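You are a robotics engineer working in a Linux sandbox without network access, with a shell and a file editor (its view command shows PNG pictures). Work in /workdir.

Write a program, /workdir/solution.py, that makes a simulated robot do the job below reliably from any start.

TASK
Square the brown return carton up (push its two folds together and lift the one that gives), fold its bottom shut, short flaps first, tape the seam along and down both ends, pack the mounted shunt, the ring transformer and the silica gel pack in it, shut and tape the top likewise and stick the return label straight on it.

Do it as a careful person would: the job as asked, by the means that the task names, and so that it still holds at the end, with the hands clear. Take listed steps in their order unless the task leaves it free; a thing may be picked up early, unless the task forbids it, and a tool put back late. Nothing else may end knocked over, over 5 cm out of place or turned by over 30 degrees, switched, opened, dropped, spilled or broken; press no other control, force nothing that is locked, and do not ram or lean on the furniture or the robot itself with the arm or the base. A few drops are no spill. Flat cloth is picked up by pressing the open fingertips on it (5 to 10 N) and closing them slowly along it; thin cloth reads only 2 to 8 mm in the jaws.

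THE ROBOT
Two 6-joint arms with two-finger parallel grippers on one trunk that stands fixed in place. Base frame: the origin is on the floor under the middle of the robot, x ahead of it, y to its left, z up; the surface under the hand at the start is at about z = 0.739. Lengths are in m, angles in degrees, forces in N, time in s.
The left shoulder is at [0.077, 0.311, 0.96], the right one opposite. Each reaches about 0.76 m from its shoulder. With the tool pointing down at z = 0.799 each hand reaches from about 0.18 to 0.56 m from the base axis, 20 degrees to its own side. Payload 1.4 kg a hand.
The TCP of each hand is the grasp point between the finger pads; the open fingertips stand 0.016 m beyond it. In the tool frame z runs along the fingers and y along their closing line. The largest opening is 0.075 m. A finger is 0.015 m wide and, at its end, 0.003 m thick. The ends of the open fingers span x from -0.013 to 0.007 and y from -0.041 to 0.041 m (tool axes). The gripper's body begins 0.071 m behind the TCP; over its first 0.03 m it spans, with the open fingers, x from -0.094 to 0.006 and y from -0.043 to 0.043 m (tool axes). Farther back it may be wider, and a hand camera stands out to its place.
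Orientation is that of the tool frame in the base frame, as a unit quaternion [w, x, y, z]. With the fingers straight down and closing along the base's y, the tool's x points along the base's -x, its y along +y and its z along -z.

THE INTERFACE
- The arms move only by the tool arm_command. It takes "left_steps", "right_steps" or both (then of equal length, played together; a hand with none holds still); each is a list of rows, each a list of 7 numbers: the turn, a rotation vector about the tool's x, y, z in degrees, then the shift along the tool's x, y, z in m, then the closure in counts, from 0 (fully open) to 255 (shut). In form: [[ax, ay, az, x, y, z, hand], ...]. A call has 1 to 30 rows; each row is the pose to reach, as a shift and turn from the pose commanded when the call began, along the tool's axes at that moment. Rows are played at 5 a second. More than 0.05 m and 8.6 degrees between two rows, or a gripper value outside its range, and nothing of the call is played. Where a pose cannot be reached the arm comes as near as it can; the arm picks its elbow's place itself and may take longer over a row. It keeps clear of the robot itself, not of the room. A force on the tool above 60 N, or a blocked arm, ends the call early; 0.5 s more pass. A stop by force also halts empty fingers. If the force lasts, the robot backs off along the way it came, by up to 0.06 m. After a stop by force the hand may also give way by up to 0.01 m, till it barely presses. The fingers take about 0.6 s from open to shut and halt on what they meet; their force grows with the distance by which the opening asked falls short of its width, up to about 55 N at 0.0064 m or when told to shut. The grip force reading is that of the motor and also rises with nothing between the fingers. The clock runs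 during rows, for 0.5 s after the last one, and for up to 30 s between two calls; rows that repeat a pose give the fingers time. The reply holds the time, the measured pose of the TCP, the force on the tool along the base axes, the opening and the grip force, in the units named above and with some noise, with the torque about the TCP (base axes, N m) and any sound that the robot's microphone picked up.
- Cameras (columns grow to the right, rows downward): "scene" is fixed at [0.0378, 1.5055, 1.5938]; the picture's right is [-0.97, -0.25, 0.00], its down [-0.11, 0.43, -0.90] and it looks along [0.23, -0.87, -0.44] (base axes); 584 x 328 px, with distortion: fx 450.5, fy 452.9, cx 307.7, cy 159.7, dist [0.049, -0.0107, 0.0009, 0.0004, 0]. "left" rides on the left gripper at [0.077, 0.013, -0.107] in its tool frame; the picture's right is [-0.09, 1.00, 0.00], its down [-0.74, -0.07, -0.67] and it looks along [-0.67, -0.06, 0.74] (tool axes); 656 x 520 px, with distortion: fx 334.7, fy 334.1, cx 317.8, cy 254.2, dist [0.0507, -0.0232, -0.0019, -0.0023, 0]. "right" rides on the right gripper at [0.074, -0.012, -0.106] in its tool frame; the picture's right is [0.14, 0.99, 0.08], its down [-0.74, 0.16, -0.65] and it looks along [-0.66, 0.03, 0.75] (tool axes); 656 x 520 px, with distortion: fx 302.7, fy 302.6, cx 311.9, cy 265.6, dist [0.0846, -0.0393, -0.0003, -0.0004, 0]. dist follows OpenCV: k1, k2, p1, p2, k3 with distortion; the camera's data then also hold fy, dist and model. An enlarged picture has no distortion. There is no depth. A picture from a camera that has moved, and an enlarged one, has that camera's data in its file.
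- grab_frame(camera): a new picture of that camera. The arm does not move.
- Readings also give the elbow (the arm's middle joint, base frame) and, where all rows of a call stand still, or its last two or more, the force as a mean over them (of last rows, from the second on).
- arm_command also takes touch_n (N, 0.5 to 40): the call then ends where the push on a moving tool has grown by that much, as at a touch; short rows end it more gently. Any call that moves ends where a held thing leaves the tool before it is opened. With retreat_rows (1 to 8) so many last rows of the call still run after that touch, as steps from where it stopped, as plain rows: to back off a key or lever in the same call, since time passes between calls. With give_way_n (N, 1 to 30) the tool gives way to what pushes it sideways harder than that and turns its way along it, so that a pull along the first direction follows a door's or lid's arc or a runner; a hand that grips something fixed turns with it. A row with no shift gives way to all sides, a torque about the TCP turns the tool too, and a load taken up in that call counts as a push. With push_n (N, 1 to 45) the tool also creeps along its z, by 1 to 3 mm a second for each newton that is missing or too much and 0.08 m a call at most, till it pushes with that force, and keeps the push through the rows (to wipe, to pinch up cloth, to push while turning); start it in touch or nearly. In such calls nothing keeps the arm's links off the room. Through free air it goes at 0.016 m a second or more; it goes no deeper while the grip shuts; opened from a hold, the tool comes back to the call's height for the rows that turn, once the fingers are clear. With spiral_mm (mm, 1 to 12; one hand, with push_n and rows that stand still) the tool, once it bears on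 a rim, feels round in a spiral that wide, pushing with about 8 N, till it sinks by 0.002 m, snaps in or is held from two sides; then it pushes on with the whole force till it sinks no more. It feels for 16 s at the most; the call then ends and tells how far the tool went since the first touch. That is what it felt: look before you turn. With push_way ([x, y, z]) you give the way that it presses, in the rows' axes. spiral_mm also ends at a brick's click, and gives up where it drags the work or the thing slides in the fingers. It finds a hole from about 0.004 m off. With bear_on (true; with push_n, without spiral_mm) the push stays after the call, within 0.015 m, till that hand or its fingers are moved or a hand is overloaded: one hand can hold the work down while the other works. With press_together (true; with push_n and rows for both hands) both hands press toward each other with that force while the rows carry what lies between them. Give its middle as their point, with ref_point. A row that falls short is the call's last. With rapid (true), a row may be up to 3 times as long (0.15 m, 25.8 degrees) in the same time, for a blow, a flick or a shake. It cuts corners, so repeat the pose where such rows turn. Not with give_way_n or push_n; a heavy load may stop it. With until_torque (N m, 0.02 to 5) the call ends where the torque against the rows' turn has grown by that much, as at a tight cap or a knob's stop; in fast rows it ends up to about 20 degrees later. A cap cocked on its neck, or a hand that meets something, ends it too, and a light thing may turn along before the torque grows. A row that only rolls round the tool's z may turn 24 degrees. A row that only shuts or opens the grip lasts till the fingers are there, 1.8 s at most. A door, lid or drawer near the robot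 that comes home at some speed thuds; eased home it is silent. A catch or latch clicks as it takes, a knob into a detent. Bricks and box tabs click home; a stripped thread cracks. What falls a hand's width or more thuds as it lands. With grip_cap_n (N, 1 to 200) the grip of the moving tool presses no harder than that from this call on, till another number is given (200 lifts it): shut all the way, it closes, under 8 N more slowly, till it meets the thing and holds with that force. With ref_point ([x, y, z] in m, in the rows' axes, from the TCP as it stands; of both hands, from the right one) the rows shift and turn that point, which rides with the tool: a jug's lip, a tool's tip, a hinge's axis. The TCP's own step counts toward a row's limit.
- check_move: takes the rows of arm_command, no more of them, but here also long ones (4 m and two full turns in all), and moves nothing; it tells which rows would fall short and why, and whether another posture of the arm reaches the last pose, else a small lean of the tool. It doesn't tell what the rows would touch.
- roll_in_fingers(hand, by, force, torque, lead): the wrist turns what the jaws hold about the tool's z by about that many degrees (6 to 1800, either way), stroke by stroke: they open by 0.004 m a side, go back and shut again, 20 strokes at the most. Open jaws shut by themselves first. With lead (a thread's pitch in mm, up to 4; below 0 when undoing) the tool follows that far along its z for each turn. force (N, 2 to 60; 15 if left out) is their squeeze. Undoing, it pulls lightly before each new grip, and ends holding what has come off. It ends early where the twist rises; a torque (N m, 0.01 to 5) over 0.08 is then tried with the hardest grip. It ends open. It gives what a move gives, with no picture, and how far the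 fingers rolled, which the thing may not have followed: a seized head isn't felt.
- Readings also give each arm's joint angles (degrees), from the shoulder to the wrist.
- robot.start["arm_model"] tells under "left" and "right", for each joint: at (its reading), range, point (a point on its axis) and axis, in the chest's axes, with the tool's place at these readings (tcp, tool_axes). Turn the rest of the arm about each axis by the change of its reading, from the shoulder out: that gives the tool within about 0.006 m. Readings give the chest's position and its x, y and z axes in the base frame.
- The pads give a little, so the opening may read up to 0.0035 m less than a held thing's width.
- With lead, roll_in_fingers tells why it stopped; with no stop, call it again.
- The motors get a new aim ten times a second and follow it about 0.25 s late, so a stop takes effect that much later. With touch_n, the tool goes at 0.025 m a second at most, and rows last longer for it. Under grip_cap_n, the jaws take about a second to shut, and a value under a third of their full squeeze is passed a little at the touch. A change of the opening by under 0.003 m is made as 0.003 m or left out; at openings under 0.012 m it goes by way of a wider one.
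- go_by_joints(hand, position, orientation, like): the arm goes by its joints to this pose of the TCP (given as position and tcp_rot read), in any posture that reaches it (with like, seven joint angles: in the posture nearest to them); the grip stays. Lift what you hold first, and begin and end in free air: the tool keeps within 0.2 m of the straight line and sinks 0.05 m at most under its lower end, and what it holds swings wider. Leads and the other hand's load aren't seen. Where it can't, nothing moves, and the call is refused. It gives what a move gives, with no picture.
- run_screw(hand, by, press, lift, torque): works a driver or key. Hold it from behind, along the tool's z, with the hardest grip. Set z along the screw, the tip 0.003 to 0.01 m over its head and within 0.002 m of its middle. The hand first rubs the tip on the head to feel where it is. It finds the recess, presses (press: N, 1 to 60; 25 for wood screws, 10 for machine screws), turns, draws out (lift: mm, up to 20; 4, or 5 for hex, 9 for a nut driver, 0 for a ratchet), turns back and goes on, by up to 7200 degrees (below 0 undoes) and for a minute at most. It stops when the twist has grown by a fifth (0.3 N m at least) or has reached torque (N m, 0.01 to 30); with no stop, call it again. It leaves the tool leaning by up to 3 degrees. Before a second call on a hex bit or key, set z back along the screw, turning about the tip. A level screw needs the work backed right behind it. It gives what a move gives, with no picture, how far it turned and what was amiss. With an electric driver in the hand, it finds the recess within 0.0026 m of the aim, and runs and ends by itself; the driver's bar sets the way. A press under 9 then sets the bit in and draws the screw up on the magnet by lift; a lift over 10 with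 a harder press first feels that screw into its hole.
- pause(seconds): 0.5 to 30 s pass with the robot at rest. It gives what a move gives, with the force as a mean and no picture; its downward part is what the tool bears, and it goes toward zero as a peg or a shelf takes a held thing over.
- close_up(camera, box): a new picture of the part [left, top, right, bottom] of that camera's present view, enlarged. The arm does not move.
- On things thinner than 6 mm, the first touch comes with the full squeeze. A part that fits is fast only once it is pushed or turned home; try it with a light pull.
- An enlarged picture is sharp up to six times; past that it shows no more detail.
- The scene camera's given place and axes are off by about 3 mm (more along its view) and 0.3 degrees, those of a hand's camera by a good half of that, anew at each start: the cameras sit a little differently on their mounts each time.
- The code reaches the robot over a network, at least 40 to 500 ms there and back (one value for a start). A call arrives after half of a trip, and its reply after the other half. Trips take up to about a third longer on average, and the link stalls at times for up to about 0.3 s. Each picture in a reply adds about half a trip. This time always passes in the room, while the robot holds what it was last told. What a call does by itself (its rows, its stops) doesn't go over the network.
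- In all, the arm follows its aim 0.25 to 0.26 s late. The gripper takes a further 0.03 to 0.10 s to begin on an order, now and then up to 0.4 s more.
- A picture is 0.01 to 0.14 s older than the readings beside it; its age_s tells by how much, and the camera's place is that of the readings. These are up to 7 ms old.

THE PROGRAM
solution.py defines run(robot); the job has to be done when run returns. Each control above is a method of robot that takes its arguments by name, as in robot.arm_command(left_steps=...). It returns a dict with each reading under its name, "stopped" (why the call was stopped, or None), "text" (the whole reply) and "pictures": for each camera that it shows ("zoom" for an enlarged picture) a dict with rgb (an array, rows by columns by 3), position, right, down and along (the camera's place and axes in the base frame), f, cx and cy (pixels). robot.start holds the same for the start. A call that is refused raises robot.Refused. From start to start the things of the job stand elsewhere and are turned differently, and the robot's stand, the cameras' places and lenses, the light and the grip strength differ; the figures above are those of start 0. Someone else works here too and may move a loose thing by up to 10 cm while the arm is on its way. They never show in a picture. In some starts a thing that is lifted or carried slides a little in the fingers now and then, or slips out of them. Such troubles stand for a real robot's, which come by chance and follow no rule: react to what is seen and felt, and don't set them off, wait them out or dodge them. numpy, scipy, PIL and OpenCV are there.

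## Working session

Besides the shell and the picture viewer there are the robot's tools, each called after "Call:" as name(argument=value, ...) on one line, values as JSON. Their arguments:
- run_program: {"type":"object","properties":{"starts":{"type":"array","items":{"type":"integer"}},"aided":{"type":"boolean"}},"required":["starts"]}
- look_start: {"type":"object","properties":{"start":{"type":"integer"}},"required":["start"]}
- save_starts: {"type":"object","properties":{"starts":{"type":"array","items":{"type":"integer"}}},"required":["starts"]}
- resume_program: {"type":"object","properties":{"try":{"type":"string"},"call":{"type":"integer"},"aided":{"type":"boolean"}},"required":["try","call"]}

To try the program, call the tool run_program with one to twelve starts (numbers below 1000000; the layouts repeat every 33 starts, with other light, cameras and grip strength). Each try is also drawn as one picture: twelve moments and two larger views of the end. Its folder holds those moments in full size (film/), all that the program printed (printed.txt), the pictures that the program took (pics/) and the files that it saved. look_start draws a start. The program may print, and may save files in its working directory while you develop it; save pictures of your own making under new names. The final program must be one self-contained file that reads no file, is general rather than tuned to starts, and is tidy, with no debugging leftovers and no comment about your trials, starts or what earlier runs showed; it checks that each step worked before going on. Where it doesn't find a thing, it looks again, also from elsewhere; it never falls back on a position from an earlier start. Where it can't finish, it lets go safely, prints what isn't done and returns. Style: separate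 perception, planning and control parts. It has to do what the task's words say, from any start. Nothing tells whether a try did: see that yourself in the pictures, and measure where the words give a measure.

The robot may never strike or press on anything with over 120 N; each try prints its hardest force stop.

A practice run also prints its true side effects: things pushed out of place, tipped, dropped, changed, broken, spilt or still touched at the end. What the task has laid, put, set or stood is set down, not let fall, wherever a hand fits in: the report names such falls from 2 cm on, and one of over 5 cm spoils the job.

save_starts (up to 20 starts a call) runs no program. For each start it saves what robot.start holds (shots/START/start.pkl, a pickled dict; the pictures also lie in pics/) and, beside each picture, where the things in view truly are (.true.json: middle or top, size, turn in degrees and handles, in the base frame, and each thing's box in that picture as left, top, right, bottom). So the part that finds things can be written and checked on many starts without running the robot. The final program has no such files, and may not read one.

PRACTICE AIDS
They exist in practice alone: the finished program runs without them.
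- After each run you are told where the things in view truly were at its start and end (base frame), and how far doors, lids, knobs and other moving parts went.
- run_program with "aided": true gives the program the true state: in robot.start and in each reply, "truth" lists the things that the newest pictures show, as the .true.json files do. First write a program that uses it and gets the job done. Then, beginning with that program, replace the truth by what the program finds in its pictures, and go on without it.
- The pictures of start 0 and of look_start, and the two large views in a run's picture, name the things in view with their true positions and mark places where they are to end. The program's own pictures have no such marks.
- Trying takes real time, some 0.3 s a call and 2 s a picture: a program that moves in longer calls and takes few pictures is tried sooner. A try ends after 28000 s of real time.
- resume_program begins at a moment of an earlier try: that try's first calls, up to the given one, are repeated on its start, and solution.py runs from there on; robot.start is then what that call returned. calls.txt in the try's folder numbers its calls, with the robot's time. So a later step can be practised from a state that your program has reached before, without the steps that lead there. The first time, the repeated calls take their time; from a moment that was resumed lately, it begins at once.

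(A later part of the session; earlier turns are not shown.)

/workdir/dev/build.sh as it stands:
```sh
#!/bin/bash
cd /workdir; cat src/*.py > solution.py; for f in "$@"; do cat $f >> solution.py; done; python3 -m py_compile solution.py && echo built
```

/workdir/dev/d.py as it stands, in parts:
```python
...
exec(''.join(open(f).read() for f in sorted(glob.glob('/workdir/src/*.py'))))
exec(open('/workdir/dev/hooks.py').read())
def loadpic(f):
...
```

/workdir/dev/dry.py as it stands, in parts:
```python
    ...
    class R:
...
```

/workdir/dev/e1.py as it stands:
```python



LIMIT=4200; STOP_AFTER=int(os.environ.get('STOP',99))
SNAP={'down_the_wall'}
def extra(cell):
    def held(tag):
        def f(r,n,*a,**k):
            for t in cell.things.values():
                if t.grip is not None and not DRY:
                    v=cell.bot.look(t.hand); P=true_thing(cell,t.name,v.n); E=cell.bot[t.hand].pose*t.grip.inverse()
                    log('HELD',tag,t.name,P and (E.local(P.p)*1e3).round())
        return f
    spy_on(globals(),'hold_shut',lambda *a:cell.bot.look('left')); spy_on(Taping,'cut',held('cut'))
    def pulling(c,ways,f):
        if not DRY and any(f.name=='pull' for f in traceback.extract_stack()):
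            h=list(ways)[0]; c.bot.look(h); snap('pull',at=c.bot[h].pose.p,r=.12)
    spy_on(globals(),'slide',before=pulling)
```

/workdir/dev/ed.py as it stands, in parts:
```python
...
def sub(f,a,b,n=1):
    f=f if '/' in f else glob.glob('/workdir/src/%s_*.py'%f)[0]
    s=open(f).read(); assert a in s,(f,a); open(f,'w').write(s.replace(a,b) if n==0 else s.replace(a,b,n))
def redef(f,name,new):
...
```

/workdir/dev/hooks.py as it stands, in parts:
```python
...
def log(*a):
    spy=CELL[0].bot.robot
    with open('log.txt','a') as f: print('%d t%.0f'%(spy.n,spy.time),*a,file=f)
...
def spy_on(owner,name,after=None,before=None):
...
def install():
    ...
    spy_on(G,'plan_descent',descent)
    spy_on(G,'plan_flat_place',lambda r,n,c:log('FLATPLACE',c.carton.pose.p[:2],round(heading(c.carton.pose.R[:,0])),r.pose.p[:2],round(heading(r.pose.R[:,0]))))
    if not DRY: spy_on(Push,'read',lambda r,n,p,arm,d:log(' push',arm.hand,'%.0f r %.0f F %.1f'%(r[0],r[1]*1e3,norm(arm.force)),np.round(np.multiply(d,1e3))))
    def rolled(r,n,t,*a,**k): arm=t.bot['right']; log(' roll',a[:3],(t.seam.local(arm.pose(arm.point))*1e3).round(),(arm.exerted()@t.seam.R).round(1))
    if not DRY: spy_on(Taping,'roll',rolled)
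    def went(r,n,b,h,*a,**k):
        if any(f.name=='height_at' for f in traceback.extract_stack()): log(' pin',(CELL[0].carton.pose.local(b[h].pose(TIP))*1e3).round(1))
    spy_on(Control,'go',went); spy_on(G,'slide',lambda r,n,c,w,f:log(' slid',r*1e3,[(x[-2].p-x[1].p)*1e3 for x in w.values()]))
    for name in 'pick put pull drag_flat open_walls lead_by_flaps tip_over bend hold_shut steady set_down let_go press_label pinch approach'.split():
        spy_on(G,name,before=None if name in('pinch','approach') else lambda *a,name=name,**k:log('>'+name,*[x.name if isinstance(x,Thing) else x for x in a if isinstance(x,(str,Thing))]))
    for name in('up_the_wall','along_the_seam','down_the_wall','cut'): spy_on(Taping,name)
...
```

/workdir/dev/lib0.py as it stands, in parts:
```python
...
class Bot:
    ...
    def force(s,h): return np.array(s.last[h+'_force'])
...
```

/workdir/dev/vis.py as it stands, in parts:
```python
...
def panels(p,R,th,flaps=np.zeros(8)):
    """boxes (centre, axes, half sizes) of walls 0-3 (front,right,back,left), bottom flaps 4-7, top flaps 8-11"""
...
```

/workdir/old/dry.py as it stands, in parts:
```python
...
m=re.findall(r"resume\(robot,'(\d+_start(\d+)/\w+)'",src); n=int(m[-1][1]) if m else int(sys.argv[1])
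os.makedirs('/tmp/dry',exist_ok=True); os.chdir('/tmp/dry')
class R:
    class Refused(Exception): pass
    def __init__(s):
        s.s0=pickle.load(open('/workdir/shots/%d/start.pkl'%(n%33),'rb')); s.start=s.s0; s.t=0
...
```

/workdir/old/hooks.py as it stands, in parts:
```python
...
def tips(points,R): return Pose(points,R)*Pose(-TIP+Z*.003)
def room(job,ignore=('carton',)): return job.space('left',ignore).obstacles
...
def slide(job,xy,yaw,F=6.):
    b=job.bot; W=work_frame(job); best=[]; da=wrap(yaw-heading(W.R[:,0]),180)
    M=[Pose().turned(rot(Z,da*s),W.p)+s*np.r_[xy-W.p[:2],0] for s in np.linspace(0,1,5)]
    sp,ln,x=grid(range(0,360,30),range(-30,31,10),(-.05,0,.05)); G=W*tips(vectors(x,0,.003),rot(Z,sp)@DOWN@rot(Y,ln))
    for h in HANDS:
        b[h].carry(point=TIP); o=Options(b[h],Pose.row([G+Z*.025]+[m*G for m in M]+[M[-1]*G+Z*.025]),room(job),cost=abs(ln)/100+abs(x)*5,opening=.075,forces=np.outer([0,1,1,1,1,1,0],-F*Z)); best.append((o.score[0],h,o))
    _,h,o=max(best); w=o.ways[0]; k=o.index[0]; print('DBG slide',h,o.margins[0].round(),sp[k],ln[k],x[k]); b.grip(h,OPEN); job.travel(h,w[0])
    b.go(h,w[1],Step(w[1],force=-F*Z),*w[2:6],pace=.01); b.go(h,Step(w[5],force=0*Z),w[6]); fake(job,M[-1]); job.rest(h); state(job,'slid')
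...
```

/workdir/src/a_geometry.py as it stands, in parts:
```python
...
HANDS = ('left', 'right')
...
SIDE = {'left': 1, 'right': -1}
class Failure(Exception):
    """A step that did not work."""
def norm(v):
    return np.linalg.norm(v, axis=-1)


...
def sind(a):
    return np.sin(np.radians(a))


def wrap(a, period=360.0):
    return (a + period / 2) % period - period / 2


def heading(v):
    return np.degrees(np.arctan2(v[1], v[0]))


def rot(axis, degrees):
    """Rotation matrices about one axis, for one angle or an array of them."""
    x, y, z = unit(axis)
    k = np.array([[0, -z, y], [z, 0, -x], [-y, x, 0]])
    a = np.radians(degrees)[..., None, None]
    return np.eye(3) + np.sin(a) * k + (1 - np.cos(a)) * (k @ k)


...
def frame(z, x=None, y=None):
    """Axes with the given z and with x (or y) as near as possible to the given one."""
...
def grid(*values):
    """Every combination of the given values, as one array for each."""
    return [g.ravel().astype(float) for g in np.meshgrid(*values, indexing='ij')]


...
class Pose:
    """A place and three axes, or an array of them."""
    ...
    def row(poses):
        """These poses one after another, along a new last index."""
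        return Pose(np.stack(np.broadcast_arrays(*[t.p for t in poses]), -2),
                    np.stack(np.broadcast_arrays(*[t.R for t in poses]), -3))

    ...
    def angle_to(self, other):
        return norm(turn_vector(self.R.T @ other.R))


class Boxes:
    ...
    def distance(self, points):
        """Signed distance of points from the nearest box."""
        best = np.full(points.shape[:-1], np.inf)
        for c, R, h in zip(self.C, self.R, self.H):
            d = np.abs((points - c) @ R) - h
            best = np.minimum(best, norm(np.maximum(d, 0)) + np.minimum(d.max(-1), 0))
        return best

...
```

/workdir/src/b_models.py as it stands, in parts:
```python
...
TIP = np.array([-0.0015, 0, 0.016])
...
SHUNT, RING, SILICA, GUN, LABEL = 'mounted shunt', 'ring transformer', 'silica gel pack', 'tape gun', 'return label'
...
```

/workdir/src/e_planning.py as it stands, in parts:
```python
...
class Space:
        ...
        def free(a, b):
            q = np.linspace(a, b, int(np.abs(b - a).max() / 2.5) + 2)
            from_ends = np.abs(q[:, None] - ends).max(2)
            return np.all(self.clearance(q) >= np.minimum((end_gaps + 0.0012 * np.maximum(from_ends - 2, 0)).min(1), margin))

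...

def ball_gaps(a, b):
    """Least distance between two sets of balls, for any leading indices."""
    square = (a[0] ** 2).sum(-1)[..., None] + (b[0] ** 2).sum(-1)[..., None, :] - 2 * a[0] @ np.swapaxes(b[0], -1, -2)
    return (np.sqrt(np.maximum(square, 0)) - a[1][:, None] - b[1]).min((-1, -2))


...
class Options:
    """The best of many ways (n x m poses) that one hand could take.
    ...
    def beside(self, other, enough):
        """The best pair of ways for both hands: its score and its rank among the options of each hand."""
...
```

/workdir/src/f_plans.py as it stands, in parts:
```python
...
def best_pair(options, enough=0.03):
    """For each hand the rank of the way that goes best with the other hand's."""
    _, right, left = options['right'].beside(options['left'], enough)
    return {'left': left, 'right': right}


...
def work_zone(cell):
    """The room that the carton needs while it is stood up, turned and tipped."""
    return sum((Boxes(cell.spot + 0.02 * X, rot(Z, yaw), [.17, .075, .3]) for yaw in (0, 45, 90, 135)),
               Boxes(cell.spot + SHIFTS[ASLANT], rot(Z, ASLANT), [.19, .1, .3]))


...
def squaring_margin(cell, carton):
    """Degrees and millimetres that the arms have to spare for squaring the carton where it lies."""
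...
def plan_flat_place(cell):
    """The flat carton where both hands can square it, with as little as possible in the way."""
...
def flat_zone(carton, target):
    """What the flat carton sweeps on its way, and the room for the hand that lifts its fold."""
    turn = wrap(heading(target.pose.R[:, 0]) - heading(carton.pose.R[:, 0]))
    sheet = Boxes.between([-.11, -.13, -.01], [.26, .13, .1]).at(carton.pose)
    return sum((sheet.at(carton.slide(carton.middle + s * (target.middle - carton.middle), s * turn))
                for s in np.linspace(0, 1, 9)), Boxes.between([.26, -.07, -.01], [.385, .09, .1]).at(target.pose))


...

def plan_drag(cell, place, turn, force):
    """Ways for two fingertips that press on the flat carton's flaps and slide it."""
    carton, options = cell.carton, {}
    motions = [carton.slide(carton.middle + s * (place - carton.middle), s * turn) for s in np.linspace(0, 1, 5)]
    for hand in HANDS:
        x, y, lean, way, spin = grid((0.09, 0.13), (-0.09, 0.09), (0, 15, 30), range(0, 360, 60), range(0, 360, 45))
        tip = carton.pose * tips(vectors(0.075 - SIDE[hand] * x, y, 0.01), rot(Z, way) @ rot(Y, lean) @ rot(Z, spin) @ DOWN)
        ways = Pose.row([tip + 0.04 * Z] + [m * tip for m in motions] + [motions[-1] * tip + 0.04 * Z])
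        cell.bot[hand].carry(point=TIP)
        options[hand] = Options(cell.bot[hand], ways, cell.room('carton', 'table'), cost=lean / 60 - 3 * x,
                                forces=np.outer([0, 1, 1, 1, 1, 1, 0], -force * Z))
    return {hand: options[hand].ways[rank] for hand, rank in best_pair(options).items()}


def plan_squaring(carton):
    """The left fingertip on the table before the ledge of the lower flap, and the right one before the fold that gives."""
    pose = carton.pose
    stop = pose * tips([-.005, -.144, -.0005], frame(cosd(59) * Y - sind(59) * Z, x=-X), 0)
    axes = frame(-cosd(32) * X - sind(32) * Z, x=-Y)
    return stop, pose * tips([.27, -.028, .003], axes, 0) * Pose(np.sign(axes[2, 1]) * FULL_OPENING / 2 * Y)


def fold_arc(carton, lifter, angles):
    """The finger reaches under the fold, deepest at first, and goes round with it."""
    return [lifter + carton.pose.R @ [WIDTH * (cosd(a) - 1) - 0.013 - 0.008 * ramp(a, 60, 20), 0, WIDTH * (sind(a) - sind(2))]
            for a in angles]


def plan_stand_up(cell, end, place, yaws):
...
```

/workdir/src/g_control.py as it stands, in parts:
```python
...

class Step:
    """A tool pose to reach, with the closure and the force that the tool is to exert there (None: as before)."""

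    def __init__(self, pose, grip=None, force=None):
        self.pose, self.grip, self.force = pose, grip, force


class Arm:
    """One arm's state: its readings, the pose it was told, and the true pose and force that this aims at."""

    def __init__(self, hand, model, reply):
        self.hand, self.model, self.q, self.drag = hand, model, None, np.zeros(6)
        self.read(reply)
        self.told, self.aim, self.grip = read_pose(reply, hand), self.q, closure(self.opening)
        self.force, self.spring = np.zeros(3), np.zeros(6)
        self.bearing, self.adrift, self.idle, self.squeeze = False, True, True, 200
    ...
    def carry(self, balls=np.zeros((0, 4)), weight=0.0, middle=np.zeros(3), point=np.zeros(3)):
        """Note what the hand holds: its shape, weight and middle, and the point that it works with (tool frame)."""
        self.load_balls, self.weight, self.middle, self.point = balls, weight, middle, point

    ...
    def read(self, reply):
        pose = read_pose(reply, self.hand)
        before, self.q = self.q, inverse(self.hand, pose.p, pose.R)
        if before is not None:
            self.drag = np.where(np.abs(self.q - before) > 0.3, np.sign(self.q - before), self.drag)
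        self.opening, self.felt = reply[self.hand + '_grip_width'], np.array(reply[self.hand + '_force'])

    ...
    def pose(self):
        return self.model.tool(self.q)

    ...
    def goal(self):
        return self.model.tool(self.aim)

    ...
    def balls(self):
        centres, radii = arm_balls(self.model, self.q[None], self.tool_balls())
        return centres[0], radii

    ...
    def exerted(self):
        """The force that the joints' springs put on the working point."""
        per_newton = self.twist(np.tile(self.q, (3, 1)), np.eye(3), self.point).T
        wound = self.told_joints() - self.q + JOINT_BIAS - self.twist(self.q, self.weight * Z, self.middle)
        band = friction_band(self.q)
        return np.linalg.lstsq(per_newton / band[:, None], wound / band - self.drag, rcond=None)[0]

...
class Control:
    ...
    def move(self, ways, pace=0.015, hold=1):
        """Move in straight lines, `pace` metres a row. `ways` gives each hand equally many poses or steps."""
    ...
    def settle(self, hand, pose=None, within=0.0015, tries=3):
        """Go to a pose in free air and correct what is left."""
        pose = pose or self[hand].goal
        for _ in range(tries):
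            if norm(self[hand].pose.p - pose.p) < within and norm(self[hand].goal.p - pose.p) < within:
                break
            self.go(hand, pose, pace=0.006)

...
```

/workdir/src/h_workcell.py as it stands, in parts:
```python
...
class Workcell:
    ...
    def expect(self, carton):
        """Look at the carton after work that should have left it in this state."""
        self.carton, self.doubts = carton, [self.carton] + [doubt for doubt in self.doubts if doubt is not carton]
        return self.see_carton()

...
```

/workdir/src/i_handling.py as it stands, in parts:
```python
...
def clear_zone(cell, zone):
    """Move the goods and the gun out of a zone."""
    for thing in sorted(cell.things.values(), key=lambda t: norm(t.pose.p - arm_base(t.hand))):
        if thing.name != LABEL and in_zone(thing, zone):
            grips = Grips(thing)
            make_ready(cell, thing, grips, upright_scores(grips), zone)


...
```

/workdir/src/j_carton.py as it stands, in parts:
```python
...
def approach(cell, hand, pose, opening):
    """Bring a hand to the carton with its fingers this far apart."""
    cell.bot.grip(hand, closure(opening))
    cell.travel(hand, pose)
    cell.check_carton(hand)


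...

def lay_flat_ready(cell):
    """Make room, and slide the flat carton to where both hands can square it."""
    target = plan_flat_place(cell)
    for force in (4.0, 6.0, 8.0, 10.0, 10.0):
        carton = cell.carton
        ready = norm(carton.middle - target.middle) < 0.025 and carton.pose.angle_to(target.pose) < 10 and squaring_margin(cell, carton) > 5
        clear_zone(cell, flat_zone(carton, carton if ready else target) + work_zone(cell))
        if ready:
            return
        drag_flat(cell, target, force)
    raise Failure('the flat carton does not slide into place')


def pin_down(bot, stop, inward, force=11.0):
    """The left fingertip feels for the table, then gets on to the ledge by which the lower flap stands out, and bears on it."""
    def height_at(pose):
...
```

```bash
cd /workdir; cat dev/ed.py; sed -n '1,/^STEPS/p' src/k_job.py; sed -n '/^def carton_walls/,$p' src/f_plans.py
```

```text
import glob
def sub(f,a,b,n=1):
    f=f if '/' in f else glob.glob('/workdir/src/%s_*.py'%f)[0]
    s=open(f).read(); assert a in s,(f,a); open(f,'w').write(s.replace(a,b) if n==0 else s.replace(a,b,n))
def redef(f,name,new):
    "replace a def/class (top level or method) by name"
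    import re
    f=glob.glob('/workdir/src/%s_*.py'%f)[0]; L=open(f).read().split('\n')
    i=[k for k,l in enumerate(L) if re.match(r'\s*(def|class) %s\b'%name,l)]; assert len(i)==1,(name,i); i=i[0]
    ind=len(L[i])-len(L[i].lstrip()); j=i+1
    while j<len(L) and (not L[j].strip() or len(L[j])-len(L[j].lstrip())>ind): j+=1
    if new.strip():
        while not L[j-1].strip(): j-=1
    open(f,'w').write('\n'.join(L[:i]+(new.strip('\n').split('\n') if new.strip() else [])+L[j:]))
# ======================================================================== the job


def pack(cell, name):
    if name in cell.packed:
        return
    bot, thing, hand = cell.bot, cell.things[name], BUILDS[name].hand
    set_up(cell, TOP, PACKING)
    grips = Grips(thing)
    scores, poses = plan_packing(cell, thing, grips)
    pose = poses[fetch(cell, thing, grips, np.where(scores > scores.max() - 1.2, 2 * scores, -np.inf))]
    way = plan_descent(cell, hand, pose, thing.width() + 0.01)
    cell.travel(hand, way[0])
    cell.check_carton(hand)
    check_hold(cell, thing)
    bot.go(hand, *way[1:-1], pace=0.01)
    set_down(cell, thing, pose, way[-2::-1], 0.01)
    thing.lost = True
    cell.see_carton()
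    if not cell.find_inside(thing):
        print('The %s was set down in the carton, but is not seen clearly there.' % name)
    cell.note_packed(thing)


def lay_label(cell):
    bot, label, hand = cell.bot, cell.things[LABEL], BUILDS[LABEL].hand
    bot[hand].carry()
    cell.see(label)
    plan = LabelPlan(cell, label)
    before, at, above = plan.peeling()
    bot.grip(hand, closure(plan.OPENING))
    cell.travel(hand, before)
    bot.settle(hand)
    bot.settle(hand, at)
    bot.grip(hand, SHUT)
    bot.go(hand, above, pace=0.006)
    cell.rest(OTHER[hand])
    way = plan.laying()
    bot[hand].carry(plan.balls())
    cell.travel(hand, way[0])
    bot[hand].carry()
    bot.settle(hand)
    bot.go(hand, *way[1:], pace=0.006)
    parting = [Step(plan.parting(*stage), grip=closure(stage[3])) for stage in plan.PARTING]
    bot.go(hand, *parting[:-1], pace=0.006, hold=3)
    bot.go(hand, parting[-1], pace=0.006)
    cell.see_carton()


def find_label(cell):
    """Where the label lies on the carton, or None."""
    top = seam_of(cell.carton).p
    for hand in HANDS * 2:
        sighting = find_thing(STUCK_LABEL, [cell.watch(hand, top, 0.32)], top[2], top, 0.1)
        if sighting and sighting.visible > 0.85:
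            return sighting.pose
    return None


def press_label(cell, place, force=4.0):
    for arm in cell.bot.arms.values():
        arm.carry(point=TIP)
    hand, dabs = plan_dabs(cell, place, force)
    approach(cell, hand, dabs[0], 0)
    for dab in dabs[1:-1]:
        cell.bot.go(hand, dab + 0.012 * Z, dab, Step(dab, force=-force * Z), Step(dab, force=0 * Z), dab + 0.012 * Z, pace=0.008)
    cell.bot.go(hand, dabs[-1])
    cell.see_carton()


def stick_label(cell):
    place = find_label(cell)
    if place is None:
        lay_label(cell)
        place = find_label(cell)
    if place is None:
        raise Failure('the label is not on the carton')
    press_label(cell, place)


def clear_gun_place(cell, force=9.0):
    """Slide the carton off the place where the gun was found. Tells whether that is free."""
    def gap():
        gun = cell.things[GUN]
        return cell.carton.panels.distance(gun.home(gun.balls()[:, :3])).min()

    for _ in range(3):
        if gap() < 0.07:
            way = plan_slide(cell, 'left', (0.11 - gap()) * Y, force)
            cell.expect(cell.carton.moved(Pose(slide_with(cell, 'left', way, 0, force))))
    return gap() > 0.04


def put_gun_back(cell):
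    gun = cell.things[GUN]
    if norm(gun.pose.p - gun.home.p) > 0.02 or gun.pose.angle_to(gun.home) > 15:
        if clear_gun_place(cell):
            grips = Grips(gun)
            wanted, places = plan_return(cell, gun, grips)
            put(cell, gun, places[fetch(cell, gun, grips, wanted)])
        else:
            print('The tape gun is left beside the carton, which stands in its place.')
    cell.rest(*HANDS)


STEPS = (('find the things', Workcell.survey),
def carton_walls(cell):
    return cell.carton.panels[[0, 1, 2, 3, 8, 9, 10, 11]]


def carton_floor(cell):
    return cell.carton.lid(ACROSS) - (HALF_HEIGHT[0] + HALF_HEIGHT[1] - CARD / 2) * Z


SLOTS = {SHUNT: (-.035, .05), RING: (.07, -.012), SILICA: (-.015, -.02)}


def raised(cell, hand, pose, height):
    """A tool pose lifted out of the carton. High up it leans away from the arm, which spares the wrist's range."""
    axis = unit(np.cross(cell.carton.middle - arm_base(hand), Z))
    return Pose(pose.p + height * Z, rot(axis, 12 * ramp(height, 0.1, 0.21)) @ pose.R)


def plan_packing(cell, thing, grips):
    """How well each grip can put a thing into the carton, near its slot and beside the others, and the tool's pose.

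    Where the wrist would come down on a flap, the thing is let go just above the floor."""
    floor, balls, slot = carton_floor(cell), thing.balls(), SLOTS[thing.name]
    x, y, hover, lean, roll, yaw = grid(np.linspace(-.025, .025, 11), np.linspace(0, -.024, 7) * np.sign(slot[1]), (0, .009),
                                        range(5, 31, 5), range(0, 25, 6), (0, 180))
    tools = floor * tips(vectors(slot[0] + x, slot[1] + y, thing.build.spot[2] + .006 + hover),
                         rot(X, roll) @ rot(Z, yaw) @ frame(-Z, x=X) @ rot(Y, lean), 0)
    ways = Pose.row([raised(cell, thing.hand, tools, height) for height in (0.21, 0)])
    cost = roll / 36 + 40 * hover + np.abs(y) / (0.008 if thing.name == SHUNT else 0.015)
    options = Options(cell.bot[thing.hand], ways, cell.room('carton', 'table', thing.name),
                      carton_walls(cell), cost, thing.width() + 0.01, keep=len(x) // 15)
    tools = tools[options.index][:, None]
    places = tools * grips.held[:grips.square].inverse()
    rise = floor.p[2] + hover[options.index, None] - places[:, :, None](thing.build.boxes.corners().reshape(-1, 3) * thing.scale)[..., 2].min(2)
    beside, inside = ((boxes.distance(places[:, :, None](balls[:, :3])) - balls[:, 3]).min(2) for boxes in (cell.contents(), cell.carton.panels[:4]))
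    pitch = np.abs(places.R[..., 2] @ floor.R[:, 0])
    scores = options.score[:, None] + 2 * merit(beside + 0.003, 0.012) + np.minimum(inside, 0) / 0.006
    scores -= 10 * pitch + np.abs(floor.local(places.p)[..., 0] - slot[0]) / 0.018
    scores = np.where((pitch < 0.2) & grips.possible[:grips.square] & (options.margins[:, :1] > 3), scores, -np.inf)
    k = np.arange(len(grips.cost)) % grips.square
    best = scores.argmax(0)[k]
    return scores[best, k], tools[best, 0] + np.outer(rise[best, k], Z)


def plan_descent(cell, hand, pose, opening):
    """A way down into the carton that keeps as far from its walls as can be."""
    balls = np.vstack([gripper_balls(opening), cell.bot[hand].load_balls])
    x, y = grid(*[np.linspace(-.036, .036, 25)] * 2)
    way = [pose]
    for height in (0.02, 0.045, 0.075, 0.11, 0.15, 0.21):
        poses = raised(cell, hand, pose, height) + vectors(x, y, 0)
        q = cell.bot[hand].model.joints(poses)
        centres, radii = arm_balls(cell.bot[hand].model, q, balls)
        gap = np.minimum(((carton_walls(cell) + cell.contents()).distance(centres) - radii).min(1), 0.02)
        way.append(poses[np.argmax(gap + np.minimum(joint_margin(q), 4) - 0.15 * norm((poses.p - way[-1].p)[:, :2]))])
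    return way[::-1]


class LabelPlan:
    """A pinch on the label's overhang with which it can be peeled off and laid along one of the top flaps."""

    OPENING = 0.05

    def __init__(self, cell, label):
        arm = cell.bot[label.hand]
        first, skew, self.dip, self.slant, self.spin, side, turn = grid(
            range(0, 51, 10), (-15, 0, 15), (35, 45, 55), range(-50, 51, 10), (0, 180), (1, -1), (90, -90))
        self.place = seam_of(cell.carton) * Pose(vectors(0, 0.031 * side, 0), rot(Z, turn))
        self.pinch, self.way_in = label.pose * self.tool(first, 0, 0.014 * sind(first), skew), label.pose.R[:, 1]
        peel = Options(arm, Pose.row(self.peeling()), cell.room(LABEL), label.boxes(),
                       np.abs(first - 20) / 60 + np.abs(self.slant) / 100 + np.abs(skew) / 40, self.OPENING, keep=len(first))
        lay = Options(arm, Pose.row(self.laying() + [self.parting(*stage) for stage in self.PARTING]), cell.room('carton'),
                      cell.carton.panels, self.dip / 80, 0.012, keep=len(first))
        scores = peel.scores + lay.scores
        if not np.isfinite(scores.max()):
            raise Failure('the label cannot be taken to the carton')
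        for name in ('dip', 'slant', 'spin', 'place', 'pinch'):
            setattr(self, name, getattr(self, name)[scores.argmax()])

    def tool(self, dip, y, z, skew=0.0):
        axes = rot(Z, skew) @ rot(X, -dip) @ rot(Z, self.slant - skew) @ frame(Y, y=Z) @ rot(Z, self.spin)
        return tips(vectors(0, y - 0.043, z), axes, 0)

    def balls(self):
        """Balls that fill the label as it hangs from the fingers, in the tool frame."""
        x, y = grid((-0.022, 0.022), (-0.02, 0.01, 0.04))
        return np.column_stack([self.tool(0.0, 0, 0).local(vectors(x, y, 0)), 0.016 + 0 * x])

    def peeling(self):
        """The fingers come on level, one above the label and one below."""
        return [self.pinch - 0.045 * self.way_in, self.pinch, self.pinch + 0.1 * Z]

    def laying(self):
        """The free end comes down first."""
        y, z = 0.1 - 0.1 * cosd(self.dip + 10), 0.1 * sind(self.dip + 10)
        return [self.place * self.tool(self.dip, *at) for at in ((y, z + 0.025), (y, z), (0.009, 0.04), (0.002, 0.018))]

    PARTING = ((85, .012, .018, 0), (95, .045, .012, .035), (105, .045, 0, .035), (105, .045, 0, FULL_OPENING), (95, .045, .05, FULL_OPENING))

    def parting(self, dip, y, z, opening):
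        """The finger on the printed side is at this point, while the one on the glue draws off."""
        return self.place * self.tool(float(dip), y, z) * Pose(np.multiply.outer(-cosd(self.spin) * opening / 2, Y))


def plan_dabs(cell, place, force):
    """Fingertip presses along the label, between two poses above its ends."""
    plans = []
    for hand in HANDS:
        lean, way, spin = grid((0, 15, 30), range(0, 360, 60), range(0, 360, 45))
        dabs = [place * tips([0, y, 0.003], rot(Z, way) @ rot(Y, lean) @ rot(Z, spin) @ DOWN) for y in np.linspace(0.048, -0.048, 7)]
        ways = Pose.row([dabs[0] + 0.04 * Z] + dabs + [dabs[-1] + 0.04 * Z])
        plans.append((Options(cell.bot[hand], ways, cell.room('carton'), cost=lean / 50, forces=-force * Z), hand))
    options, hand = best_of(plans, 'press the label on')
    return hand, options.ways[0]
```

```bash
cd /workdir && cat > /tmp/e.py <<'EOF'
exec(open('/workdir/dev/ed.py').read())
redef('f','plan_slide','')
redef('f','plan_drag','''
def plan_drag(cell, place, turn, force):
    """Two fingertips take the flat or shut carton between them by opposite sides and slide it. Gives their steps."""
    carton, plans = cell.carton, []
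    corners = carton.panels.corners().reshape(-1, 3)
    middle = np.array([*carton.middle[:2], max(corners[:, 2].max() - 0.018, cell.table + 0.003)])
    shares, squeezes = (0, 0, 0, 0, .25, .5, .75, 1, 1, 1, 1), (0, 0, 0, 1, 1, 1, 1, 1, 0, 0, 0)
    motions = [carton.slide(middle + s * (place - middle), s * turn) for s in shares]
    lean, spin = grid(range(-20, 21, 10), range(-90, 91, 30))
    for yaw, offset in itertools.product((0, 90), (0, -.5, .5, -.75, .75)):
        left = rot(Z, yaw) @ carton.pose.R[:, 0]
        left *= np.sign(motions[5].R[1] @ left)
        across, options, forces = np.cross(Z, left), {}, {}
        for hand in HANDS:
            inward = -SIDE[hand] * left
            point = middle + offset * np.ptp(corners @ across) / 2 * across - (np.ptp(corners @ left) / 2 + 0.004) * inward
            tip = tips(point + np.outer(0.006 * np.abs(sind(lean)), Z), rot(inward, lean) @ frame(-Z, x=inward) @ rot(Z, spin), 0)
            entry = [tip - 0.012 * inward + 0.04 * Z, tip - 0.012 * inward]
            ways = Pose.row([m * pose for m, pose in zip(motions, entry + [tip] * 7 + entry[::-1])])
            forces[hand] = np.array([s * force * m.R @ inward for m, s in zip(motions, squeezes)])
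            cell.bot[hand].carry(point=TIP)
            options[hand] = Options(cell.bot[hand], ways, cell.room('carton', 'table'), forces=forces[hand], keep=12,
                                    cost=np.abs(lean) / 40 + abs(offset) * (2 if cell.packed else 0.3))
        plans.append((options, forces))
    options, forces = max(plans, key=lambda plan: plan[0]['right'].beside(plan[0]['left'], 0.03)[0])
    return {hand: [Step(options[hand].ways[rank][k], force=f) for k, f in enumerate(forces[hand])]
            for hand, rank in best_pair(options).items()}
''')
redef('j','drag_flat','''
def drag_carton(cell, place, turn, force):
    bot, ways = cell.bot, plan_drag(cell, place, turn, force)
    for hand, way in ways.items():
        approach(cell, hand, way[0].pose, 0)
    for hand, way in ways.items():
        bot.settle(hand, way[1].pose, 0.001)
    for first, last, pace in ((2, 4, 0.004), (4, 8, 0.008), (8, 11, 0.008)):
        bot.move({hand: way[first:last] for hand, way in ways.items()}, pace=pace)
    cell.expect(cell.carton.moved(cell.carton.slide(place, turn)))
''')
redef('j','lay_flat_ready','''
def lay_flat_ready(cell):
    """Make room, and slide the flat carton to where both hands can square it."""
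    target = plan_flat_place(cell)
    for _ in range(5):
        carton = cell.carton
        ready = norm(carton.middle - target.middle) < 0.025 and carton.pose.angle_to(target.pose) < 10 and squaring_margin(cell, carton) > 5
        clear_zone(cell, flat_zone(carton, carton if ready else target) + work_zone(cell))
        if ready:
            return
        turn = wrap(heading(target.pose.R[:, 0]) - heading(carton.pose.R[:, 0]))
        share = min(1, 50 / max(abs(turn), 1))
        drag_carton(cell, carton.middle + share * (target.middle - carton.middle), share * turn, 4.0)
    raise Failure('the flat carton does not slide into place')
''')
redef('k','clear_gun_place','''
def clear_gun_place(cell):
    """Slide the carton off the place where the gun was found. Tells whether that is free."""
    def gap():
        gun = cell.things[GUN]
        return cell.carton.panels.distance(gun.home(gun.balls()[:, :3])).min()

    for _ in range(3):
        if gap() < 0.07:
            drag_carton(cell, cell.carton.middle + (0.11 - gap()) * Y, 0.0, 7.0)
    return gap() > 0.04
''')
s=open('/workdir/src/g_control.py').read(); i=s.index('class Step:'); j=s.index('class Arm:'); step=s[i:j]
sub('g',step,''); sub('e','def ball_gaps',step+'def ball_gaps')
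sub('/workdir/dev/hooks.py','pull drag_flat','pull drag_carton')
EOF
python3 /tmp/e.py; cat > dev/x.py <<'EOF'

STOP_AFTER=1
def extra(cell):
    def moved(r,n,b,ways,**k):
        if any(f.name=='drag_carton' for f in traceback.extract_stack()):
            for h in ways: log(' drag',h,b[h].force.round(1),'ex',b[h].exerted().round(1),'err',((b[h].pose(TIP)-b[h].goal(TIP))*1e3).round(1),'h %.1f'%(1e3*(b[h].pose(TIP)[2]-CELL[0].table)))
    spy_on(Control,'move',moved)
EOF
cat dev/dry.py | cut -c1-200; dev/build.sh dev/hooks.py dev/e1.py dev/x.py; python3 dev/dry.py 15 20; grep -h "PAIR\|FLATPLACE" /tmp/dry/15/log.txt /tmp/dry/20/log.txt
```

```text
# kinematic dry run of solution.py (reach and python errors only): dry.py start [start...]
import sys,re,os,pickle,glob,json,shutil,numpy as np
os.environ['OMP_NUM_THREADS']='1'
src=open(os.environ.get('SOL','/workdir/solution.py')).read()
for n in map(int,sys.argv[1:]):
    G={'__name__':'sol'}; exec(compile(src,'solution.py','exec'),G); globals().update({k:v for k,v in G.items() if k[0]!='_' and k not in('n','G','src')})
    d='/tmp/dry/%d'%n; shutil.rmtree(d,ignore_errors=True); os.makedirs(d); os.chdir(d); T=json.load(open('/workdir/dev/layouts.json'))[str(n)]
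    class R:
        class Refused(Exception): pass
        def __init__(s):
            s.s0=pickle.load(open('/workdir/shots/%d/start.pkl'%n,'rb')); s.t=0
            s.p={h:read_pose(s.s0,h) for h in HANDS}; s.w={h:.075 for h in s.p}; s.start=s.reply(); s.start['pictures']=s.s0['pictures']
        def reply(s,stopped=None):
            o={'stopped':stopped,'time':s.t,'text':'','pictures':{}}
            for h,p in s.p.items():
                q=Rotation.from_matrix(p.R).as_quat(); o.update({h+'_position':p.p,h+'_tcp_rot':q[[3,0,1,2]],h+'_force':[0,0,0],h+'_moment':[0,0,0],h+'_grip_width':max(s.w[h],.002),h+'_grip_force':0})
            return o
        def arm_command(s,**k):
            for h in s.p:
                if h+'_steps' in k:
                    rows=k[h+'_steps']; i=len(rows)//4 if 'touch_n' in k else len(rows)-1; r=rows[i]; s.p[h]=s.p[h]*Pose(r[3:6],turn_matrix(r[:3])); s.w[h]=.075*(1-r[6]/255)
            s.t+=len(rows)*.2+.8; return s.reply('stopped in row %d as was asked'%(i+1) if 'touch_n' in k else None)
        def pause(s,seconds): return s.reply()
        def go_by_joints(s,**k): return s.reply()
    rng=np.random.default_rng(n)
    def survey(c):
        c.table=T['table']; P=lambda k,z:Pose([*T[k][:2],c.table+z],rot(Z,T[k][2]))
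        c.carton=Carton(P('carton',.002)); c.rest(*HANDS); desk=P('desk',0); c.lay_out(desk,.6,desk*Pose([.46,0,0],LEAFLET_TILT))
        for k in BUILDS: c.things[k]=Thing(k,P(k,LOOKS[k].level))
    def see_carton(c,*a,**k):
        c.carton=c.carton.moved(c.carton.slide(c.carton.middle+rng.normal(0,.004,3),rng.normal(0,1.5))); c.doubts=[]; return [c.carton_view(h) for h in HANDS]
    play=Control._play
    def _play(b,plans,*a,**k):
        r=play(b,plans,*a,**k)
        for h in plans: b[h].q=b[h].aim
        return r
    def read(a,reply):
        if a.q is None: p=read_pose(reply,a.hand); a.q=inverse(a.hand,p.p,p.R)
        a.opening,a.felt=reply[a.hand+'_grip_width'],np.zeros(3)
    class V: pass
    Control._play=_play; Arm.read=read; Control.look=lambda *a:V()
    Workcell.survey=survey; Workcell.see_carton=see_carton; Workcell.glance=lambda c,t:True; Workcell.check_carton=lambda c,h:None
    Workcell.see=lambda c,t:c.watch(t.hand,t.pose.p,.32)
    Workcell.find_inside=lambda c,t:c.watch(t.hand,carton_floor(c).p,.38) and True
    def find_label(c):
        top=seam_of(c.carton); [c.watch(h,top.p,.3) for h in HANDS]; c.nl=getattr(c,'nl',0)+1; return top*Pose(.031*Y,rot(Z,90)) if c.nl>1 else None
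    G['find_label']=find_label
    G['check_hold']=lambda *a:None; G['is_taped']=lambda *a:True; G['STEPS']=(('find',survey),)+STEPS[1:]
    exec(open('/workdir/dev/drymore.py').read())
    print('--',n,end=' '); r=R(); G['run'](r); print('robot t %.0f'%r.t,flush=True)
built
-- 15 DONE
real 3 cpu 4
robot t 121
-- 20 DONE
real 3 cpu 7
robot t 154
5 t6 FLATPLACE [0.378 0.081] -114 [0.45 0.06] -110
15 t27 PAIR plan_drag [16. 24. inf] [19. 24. inf] gap 197
5 t6 FLATPLACE [0.414 0.092] -3 [0.47 0.15] -80
15 t29 PAIR plan_drag [22. 26. inf] [14. 78. inf] gap 85
26 t63 PAIR plan_drag [36. 23. inf] [18. 29. inf] gap 177
```

Call:
run_program(starts=[147,152,90], aided=true)

```text
start 147: the program ran to its end; ended at 307 s after 120 calls; force stops 0; side effects: none; picture: runs/073_start147/film.png
truly, at the start (base frame, m): brown return carton middle [0.378, 0.081, 0.734], turned -114.0 degrees; mounted shunt middle [0.488, 0.464, 0.748], turned -1.0 degrees; brown return carton inside top [0.332, 0.102, 0.811], turned -114.0 degrees; ring transformer middle [0.41, 0.304, 0.751], turned 142.0 degrees; silica gel pack middle [0.543, 0.233, 0.747], turned -172.0 degrees; return label middle [0.467, -0.485, 0.808], turned -99.0 degrees; brown return carton back bottom flap middle [0.23, -0.017, 0.743], turned to 0.0 degrees (shut 90.0, open 0.0); brown return carton back wall middle [0.316, -0.055, 0.743], turned to 178.0 degrees (shut 90.0, open 0.0); brown return carton right bottom flap middle [0.22, -0.05, 0.737], turned to -0.0 degrees (shut 90.0, open 0.0); brown return carton left bottom flap middle [0.31, 0.15, 0.741], turned to 0.0 degrees (shut 90.0, open 0.0); brown return carton front bottom flap middle [0.292, 0.12, 0.734], turned to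 0.0 degrees (shut 90.0, open 0.0); brown return carton back top flap middle [0.401, -0.094, 0.743], turned to 0.0 degrees (shut 90.0, open 0.0); brown return carton left wall middle [0.392, 0.113, 0.741], turned to 2.0 degrees (shut 90.0, open 0.0); brown return carton front top flap middle [0.463, 0.043, 0.734], turned to 0.0 degrees (shut 90.0, open 0.0); brown return carton left top flap middle [0.474, 0.076, 0.741], turned to 0.0 degrees (shut 90.0, open 0.0); red tape gun middle [0.388, -0.321, 0.761], turned -1.0 degrees
truly, at the end (base frame, m): brown return carton middle [0.436, 0.065, 0.734], turned -111.0 degrees; mounted shunt middle [0.488, 0.464, 0.748], turned -1.0 degrees; brown return carton inside top [0.39, 0.083, 0.811], turned -111.0 degrees; ring transformer middle [0.41, 0.304, 0.751], turned 142.0 degrees; silica gel pack middle [0.543, 0.233, 0.747], turned -172.0 degrees; return label middle [0.467, -0.485, 0.808], turned -99.0 degrees; brown return carton back bottom flap middle [0.347, 0.095, 0.888], turned to 0.2 degrees (shut 90.0, open 0.0); brown return carton right wall middle [0.394, -0.041, 0.811], turned to 87.9 degrees (shut 90.0, open 0.0); brown return carton right top flap middle [0.478, -0.074, 0.811], turned to -0.0 degrees (shut 90.0, open 0.0); brown return carton right bottom flap middle [0.31, -0.008, 0.811], turned to -0.0 degrees (shut 90.0, open 0.0); brown return carton left bottom flap middle [0.392, 0.2, 0.811], turned to 0.4 degrees (shut 90.0, open 0.0); brown return carton back wall middle [0.434, 0.06, 0.888], turned to 92.1 degrees (shut 90.0, open 0.0); brown return carton back top flap middle [0.521, 0.026, 0.888], turned to 0.0 degrees (shut 90.0, open 0.0); brown return carton left wall middle [0.476,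 0.167, 0.811], turned to 87.9 degrees (shut 90.0, open 0.0); brown return carton front bottom flap middle [0.349, 0.1, 0.734], turned to -0.0 degrees (shut 90.0, open 0.0); red tape gun middle [0.301, -0.418, 0.761], turned -51.0 degrees
truly, parts that move: brown return carton back bottom flap turns from 90 (shut) to 0 (open) degrees: 0 at the start, 0 to 0.2 on the way, 0.2 at the end; brown return carton back wall turns from 90 (shut) to 0 (open) degrees: 178 at the start, 45 to 178 on the way, 92.1 at the end; brown return carton right bottom flap turns from 90 (shut) to 0 (open) degrees: -0 at the start, -0 to -0 on the way, -0 at the end; brown return carton left bottom flap turns from 90 (shut) to 0 (open) degrees: 0 at the start, 0 to 0.4 on the way, 0.4 at the end; brown return carton front bottom flap turns from 90 (shut) to 0 (open) degrees: 0 at the start, -0.1 to 0.3 on the way, -0 at the end; brown return carton back top flap turns from 90 (shut) to 0 (open) degrees: 0 at the start, 0 to 0 on the way, 0 at the end; brown return carton left wall turns from 90 (shut) to 0 (open) degrees: 2 at the start, 2 to 135 on the way, 87.9 at the end; brown return carton front top flap turns from 90 (shut) to 0 (open) degrees: 0 at the start, 0 to 0 on the way, 0 at the end
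DONE
real 275 cpu 31

start 152: the program ran to its end; ended at 346 s after 148 calls; force stops 0; side effects: none; picture: runs/073_start152/film.png
truly, at the start (base frame, m): brown return carton middle [0.414, 0.092, 0.748], turned -3.0 degrees; mounted shunt middle [0.296, 0.326, 0.76], turned 106.0 degrees; brown return carton inside top [0.411, 0.042, 0.824], turned -3.0 degrees; ring transformer middle [0.443, 0.34, 0.765], turned 140.0 degrees; silica gel pack middle [0.393, 0.477, 0.759], turned -63.0 degrees; return label middle [0.677, -0.363, 0.821], turned -66.0 degrees; brown return carton left top flap middle [0.384, 0.184, 0.754], turned to 0.0 degrees (shut 90.0, open 0.0); brown return carton front top flap middle [0.419, 0.186, 0.748], turned to 0.0 degrees (shut 90.0, open 0.0); brown return carton left bottom flap middle [0.374, 0.004, 0.754], turned to 0.0 degrees (shut 90.0, open 0.0); brown return carton left wall middle [0.379, 0.094, 0.754], turned to 2.0 degrees (shut 90.0, open 0.0); brown return carton front bottom flap middle [0.408, -0.002, 0.748], turned to 0.0 degrees (shut 90.0, open 0.0); brown return carton back top flap middle [0.569, 0.177, 0.757], turned to 0.0 degrees (shut 90.0, open 0.0); brown return carton back wall middle [0.563, 0.083, 0.757], turned to 178.0 degrees (shut 90.0, open 0.0); brown return carton back bottom flap middle [0.558, -0.01, 0.757], turned to 0.0 degrees (shut 90.0, open 0.0); red tape gun middle [0.539, -0.182, 0.775], turned 9.0 degrees; brown return carton right bottom flap middle [0.593, -0.009, 0.75], turned to -0.0 degrees (shut 90.0, open 0.0)
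truly, at the end (base frame, m): brown return carton middle [0.46, 0.155, 0.748], turned -89.0 degrees; mounted shunt middle [0.296, 0.326, 0.76], turned 106.0 degrees; silica gel pack middle [0.393, 0.477, 0.759], turned -63.0 degrees; return label middle [0.677, -0.363, 0.821], turned -66.0 degrees; brown return carton right wall middle [0.462, 0.039, 0.825], turned to 87.1 degrees (shut 90.0, open 0.0); brown return carton right bottom flap middle [0.372, 0.038, 0.824], turned to -0.0 degrees (shut 90.0, open 0.0); brown return carton back bottom flap middle [0.366, 0.146, 0.902], turned to -0.5 degrees (shut 90.0, open 0.0); brown return carton right top flap middle [0.551, 0.04, 0.824], turned to -0.0 degrees (shut 90.0, open 0.0); brown return carton back wall middle [0.46, 0.148, 0.901], turned to 92.9 degrees (shut 90.0, open 0.0); brown return carton back top flap middle [0.554, 0.149, 0.901], turned to 0.0 degrees (shut 90.0, open 0.0); brown return carton left bottom flap middle [0.369, 0.261, 0.825], turned to 1.4 degrees (shut 90.0, open 0.0); brown return carton left wall middle [0.459, 0.263, 0.825], turned to 87.1 degrees (shut 90.0, open 0.0); red tape gun middle [0.373, -0.32, 0.775], turned -63.0 degrees; brown return carton front bottom flap middle [0.366, 0.154, 0.748], turned to -0.0 degrees (shut 90.0, open 0.0); brown return carton front top flap middle [0.554, 0.156, 0.748], turned to 0.1 degrees (shut 90.0, open 0.0); label feeder middle [0.701, -0.352, 0.783], turned -66.0 degrees
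truly, parts that move: brown return carton left top flap turns from 90 (shut) to 0 (open) degrees: 0 at the start, 0 to 0.4 on the way, 0.4 at the end; brown return carton front top flap turns from 90 (shut) to 0 (open) degrees: 0 at the start, 0 to 0.1 on the way, 0.1 at the end; brown return carton left bottom flap turns from 90 (shut) to 0 (open) degrees: 0 at the start, 0 to 3.1 on the way, 1.4 at the end; brown return carton left wall turns from 90 (shut) to 0 (open) degrees: 2 at the start, 2 to 135 on the way, 87.1 at the end; brown return carton front bottom flap turns from 90 (shut) to 0 (open) degrees: 0 at the start, 0 to 0.1 on the way, -0 at the end; brown return carton back top flap turns from 90 (shut) to 0 (open) degrees: 0 at the start, 0 to 0 on the way, 0 at the end; brown return carton back wall turns from 90 (shut) to 0 (open) degrees: 178 at the start, 45 to 178 on the way, 92.9 at the end; brown return carton back bottom flap turns from 90 (shut) to 0 (open) degrees: 0 at the start, -0.6 to 0.4 on the way, -0.5 at the end
DONE
real 337 cpu 46

start 90: the program ran to its end; ended at 794 s after 309 calls; force stops 0; side effects: none; picture: runs/073_start90/film.png
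truly, at the start (base frame, m): brown return carton middle [0.417, 0.166, 0.743], turned -84.0 degrees; mounted shunt middle [0.405, 0.328, 0.756], turned 6.0 degrees; brown return carton inside top [0.368, 0.161, 0.82], turned -84.0 degrees; ring transformer middle [0.538, 0.474, 0.759], turned -177.0 degrees; silica gel pack middle [0.309, 0.492, 0.756], turned -82.0 degrees; return label middle [0.574, -0.335, 0.817], turned -84.0 degrees; brown return carton back bottom flap middle [0.339, 0.007, 0.752], turned to 0.0 degrees (shut 90.0, open 0.0); brown return carton front bottom flap middle [0.324, 0.157, 0.743], turned to 0.0 degrees (shut 90.0, open 0.0); brown return carton back wall middle [0.433, 0.017, 0.752], turned to 178.0 degrees (shut 90.0, open 0.0); brown return carton left bottom flap middle [0.324, 0.192, 0.75], turned to 0.0 degrees (shut 90.0, open 0.0); brown return carton left wall middle [0.414, 0.201, 0.75], turned to 2.0 degrees (shut 90.0, open 0.0); brown return carton back top flap middle [0.526, 0.027, 0.752], turned to 0.0 degrees (shut 90.0, open 0.0); red tape gun middle [0.461, -0.202, 0.771], turned 20.0 degrees; brown return carton front top flap middle [0.511, 0.176, 0.743], turned to 0.0 degrees (shut 90.0, open 0.0); brown return carton left top flap middle [0.503, 0.21, 0.75], turned to 0.0 degrees (shut 90.0, open 0.0)
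truly, at the end (base frame, m): brown return carton middle [0.46, 0.178, 0.743], turned -81.0 degrees; mounted shunt middle [0.412, 0.481, 0.756], turned -8.0 degrees; ring transformer middle [0.44, 0.58, 0.759], turned -143.0 degrees; silica gel pack middle [0.307, 0.526, 0.756], turned -65.0 degrees; return label middle [0.574, -0.335, 0.817], turned -84.0 degrees; brown return carton back bottom flap middle [0.368, 0.158, 0.897], turned to 0.4 degrees (shut 90.0, open 0.0); brown return carton back wall middle [0.461, 0.173, 0.897], turned to 92.2 degrees (shut 90.0, open 0.0); brown return carton right bottom flap middle [0.389, 0.051, 0.82], turned to 0.0 degrees (shut 90.0, open 0.0); brown return carton right wall middle [0.478, 0.065, 0.82], turned to 87.8 degrees (shut 90.0, open 0.0); brown return carton left bottom flap middle [0.354, 0.271, 0.82], turned to 0.4 degrees (shut 90.0, open 0.0); brown return carton left wall middle [0.442, 0.286, 0.82], turned to 87.8 degrees (shut 90.0, open 0.0); brown return carton back top flap middle [0.553, 0.187, 0.897], turned to 0.3 degrees (shut 90.0, open 0.0); brown return carton right top flap middle [0.567, 0.079, 0.82], turned to 0.0 degrees (shut 90.0, open 0.0); brown return carton left top flap middle [0.531, 0.3, 0.82], turned to -0.2 degrees (shut 90.0, open 0.0); red tape gun middle [0.314, -0.22, 0.771], turned -70.0 degrees; brown return carton front bottom flap middle [0.367, 0.163, 0.743], turned to -0.0 degrees (shut 90.0, open 0.0)
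truly, parts that move: brown return carton back bottom flap turns from 90 (shut) to 0 (open) degrees: 0 at the start, -0.9 to 1.3 on the way, 0.4 at the end; brown return carton front bottom flap turns from 90 (shut) to 0 (open) degrees: 0 at the start, -1.4 to 0.9 on the way, -0 at the end; brown return carton back wall turns from 90 (shut) to 0 (open) degrees: 178 at the start, 45 to 178 on the way, 92.2 at the end; brown return carton left bottom flap turns from 90 (shut) to 0 (open) degrees: 0 at the start, -1.2 to 1.8 on the way, 0.4 at the end; brown return carton left wall turns from 90 (shut) to 0 (open) degrees: 2 at the start, 2 to 135 on the way, 87.8 at the end; brown return carton back top flap turns from 90 (shut) to 0 (open) degrees: 0 at the start, -0.2 to 0.4 on the way, 0.3 at the end; brown return carton front top flap turns from 90 (shut) to 0 (open) degrees: 0 at the start, -0.4 to 0.5 on the way, 0.5 at the end; brown return carton left top flap turns from 90 (shut) to 0 (open) degrees: 0 at the start, -0.2 to 0.8 on the way, -0.2 at the end
Trouble while trying to square the carton up: the carton did not open.
Trouble while trying to square the carton up: the mounted shunt is not in the hand.
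Trouble while trying to square the carton up: the carton did not open.
DONE
real 683 cpu 57
```

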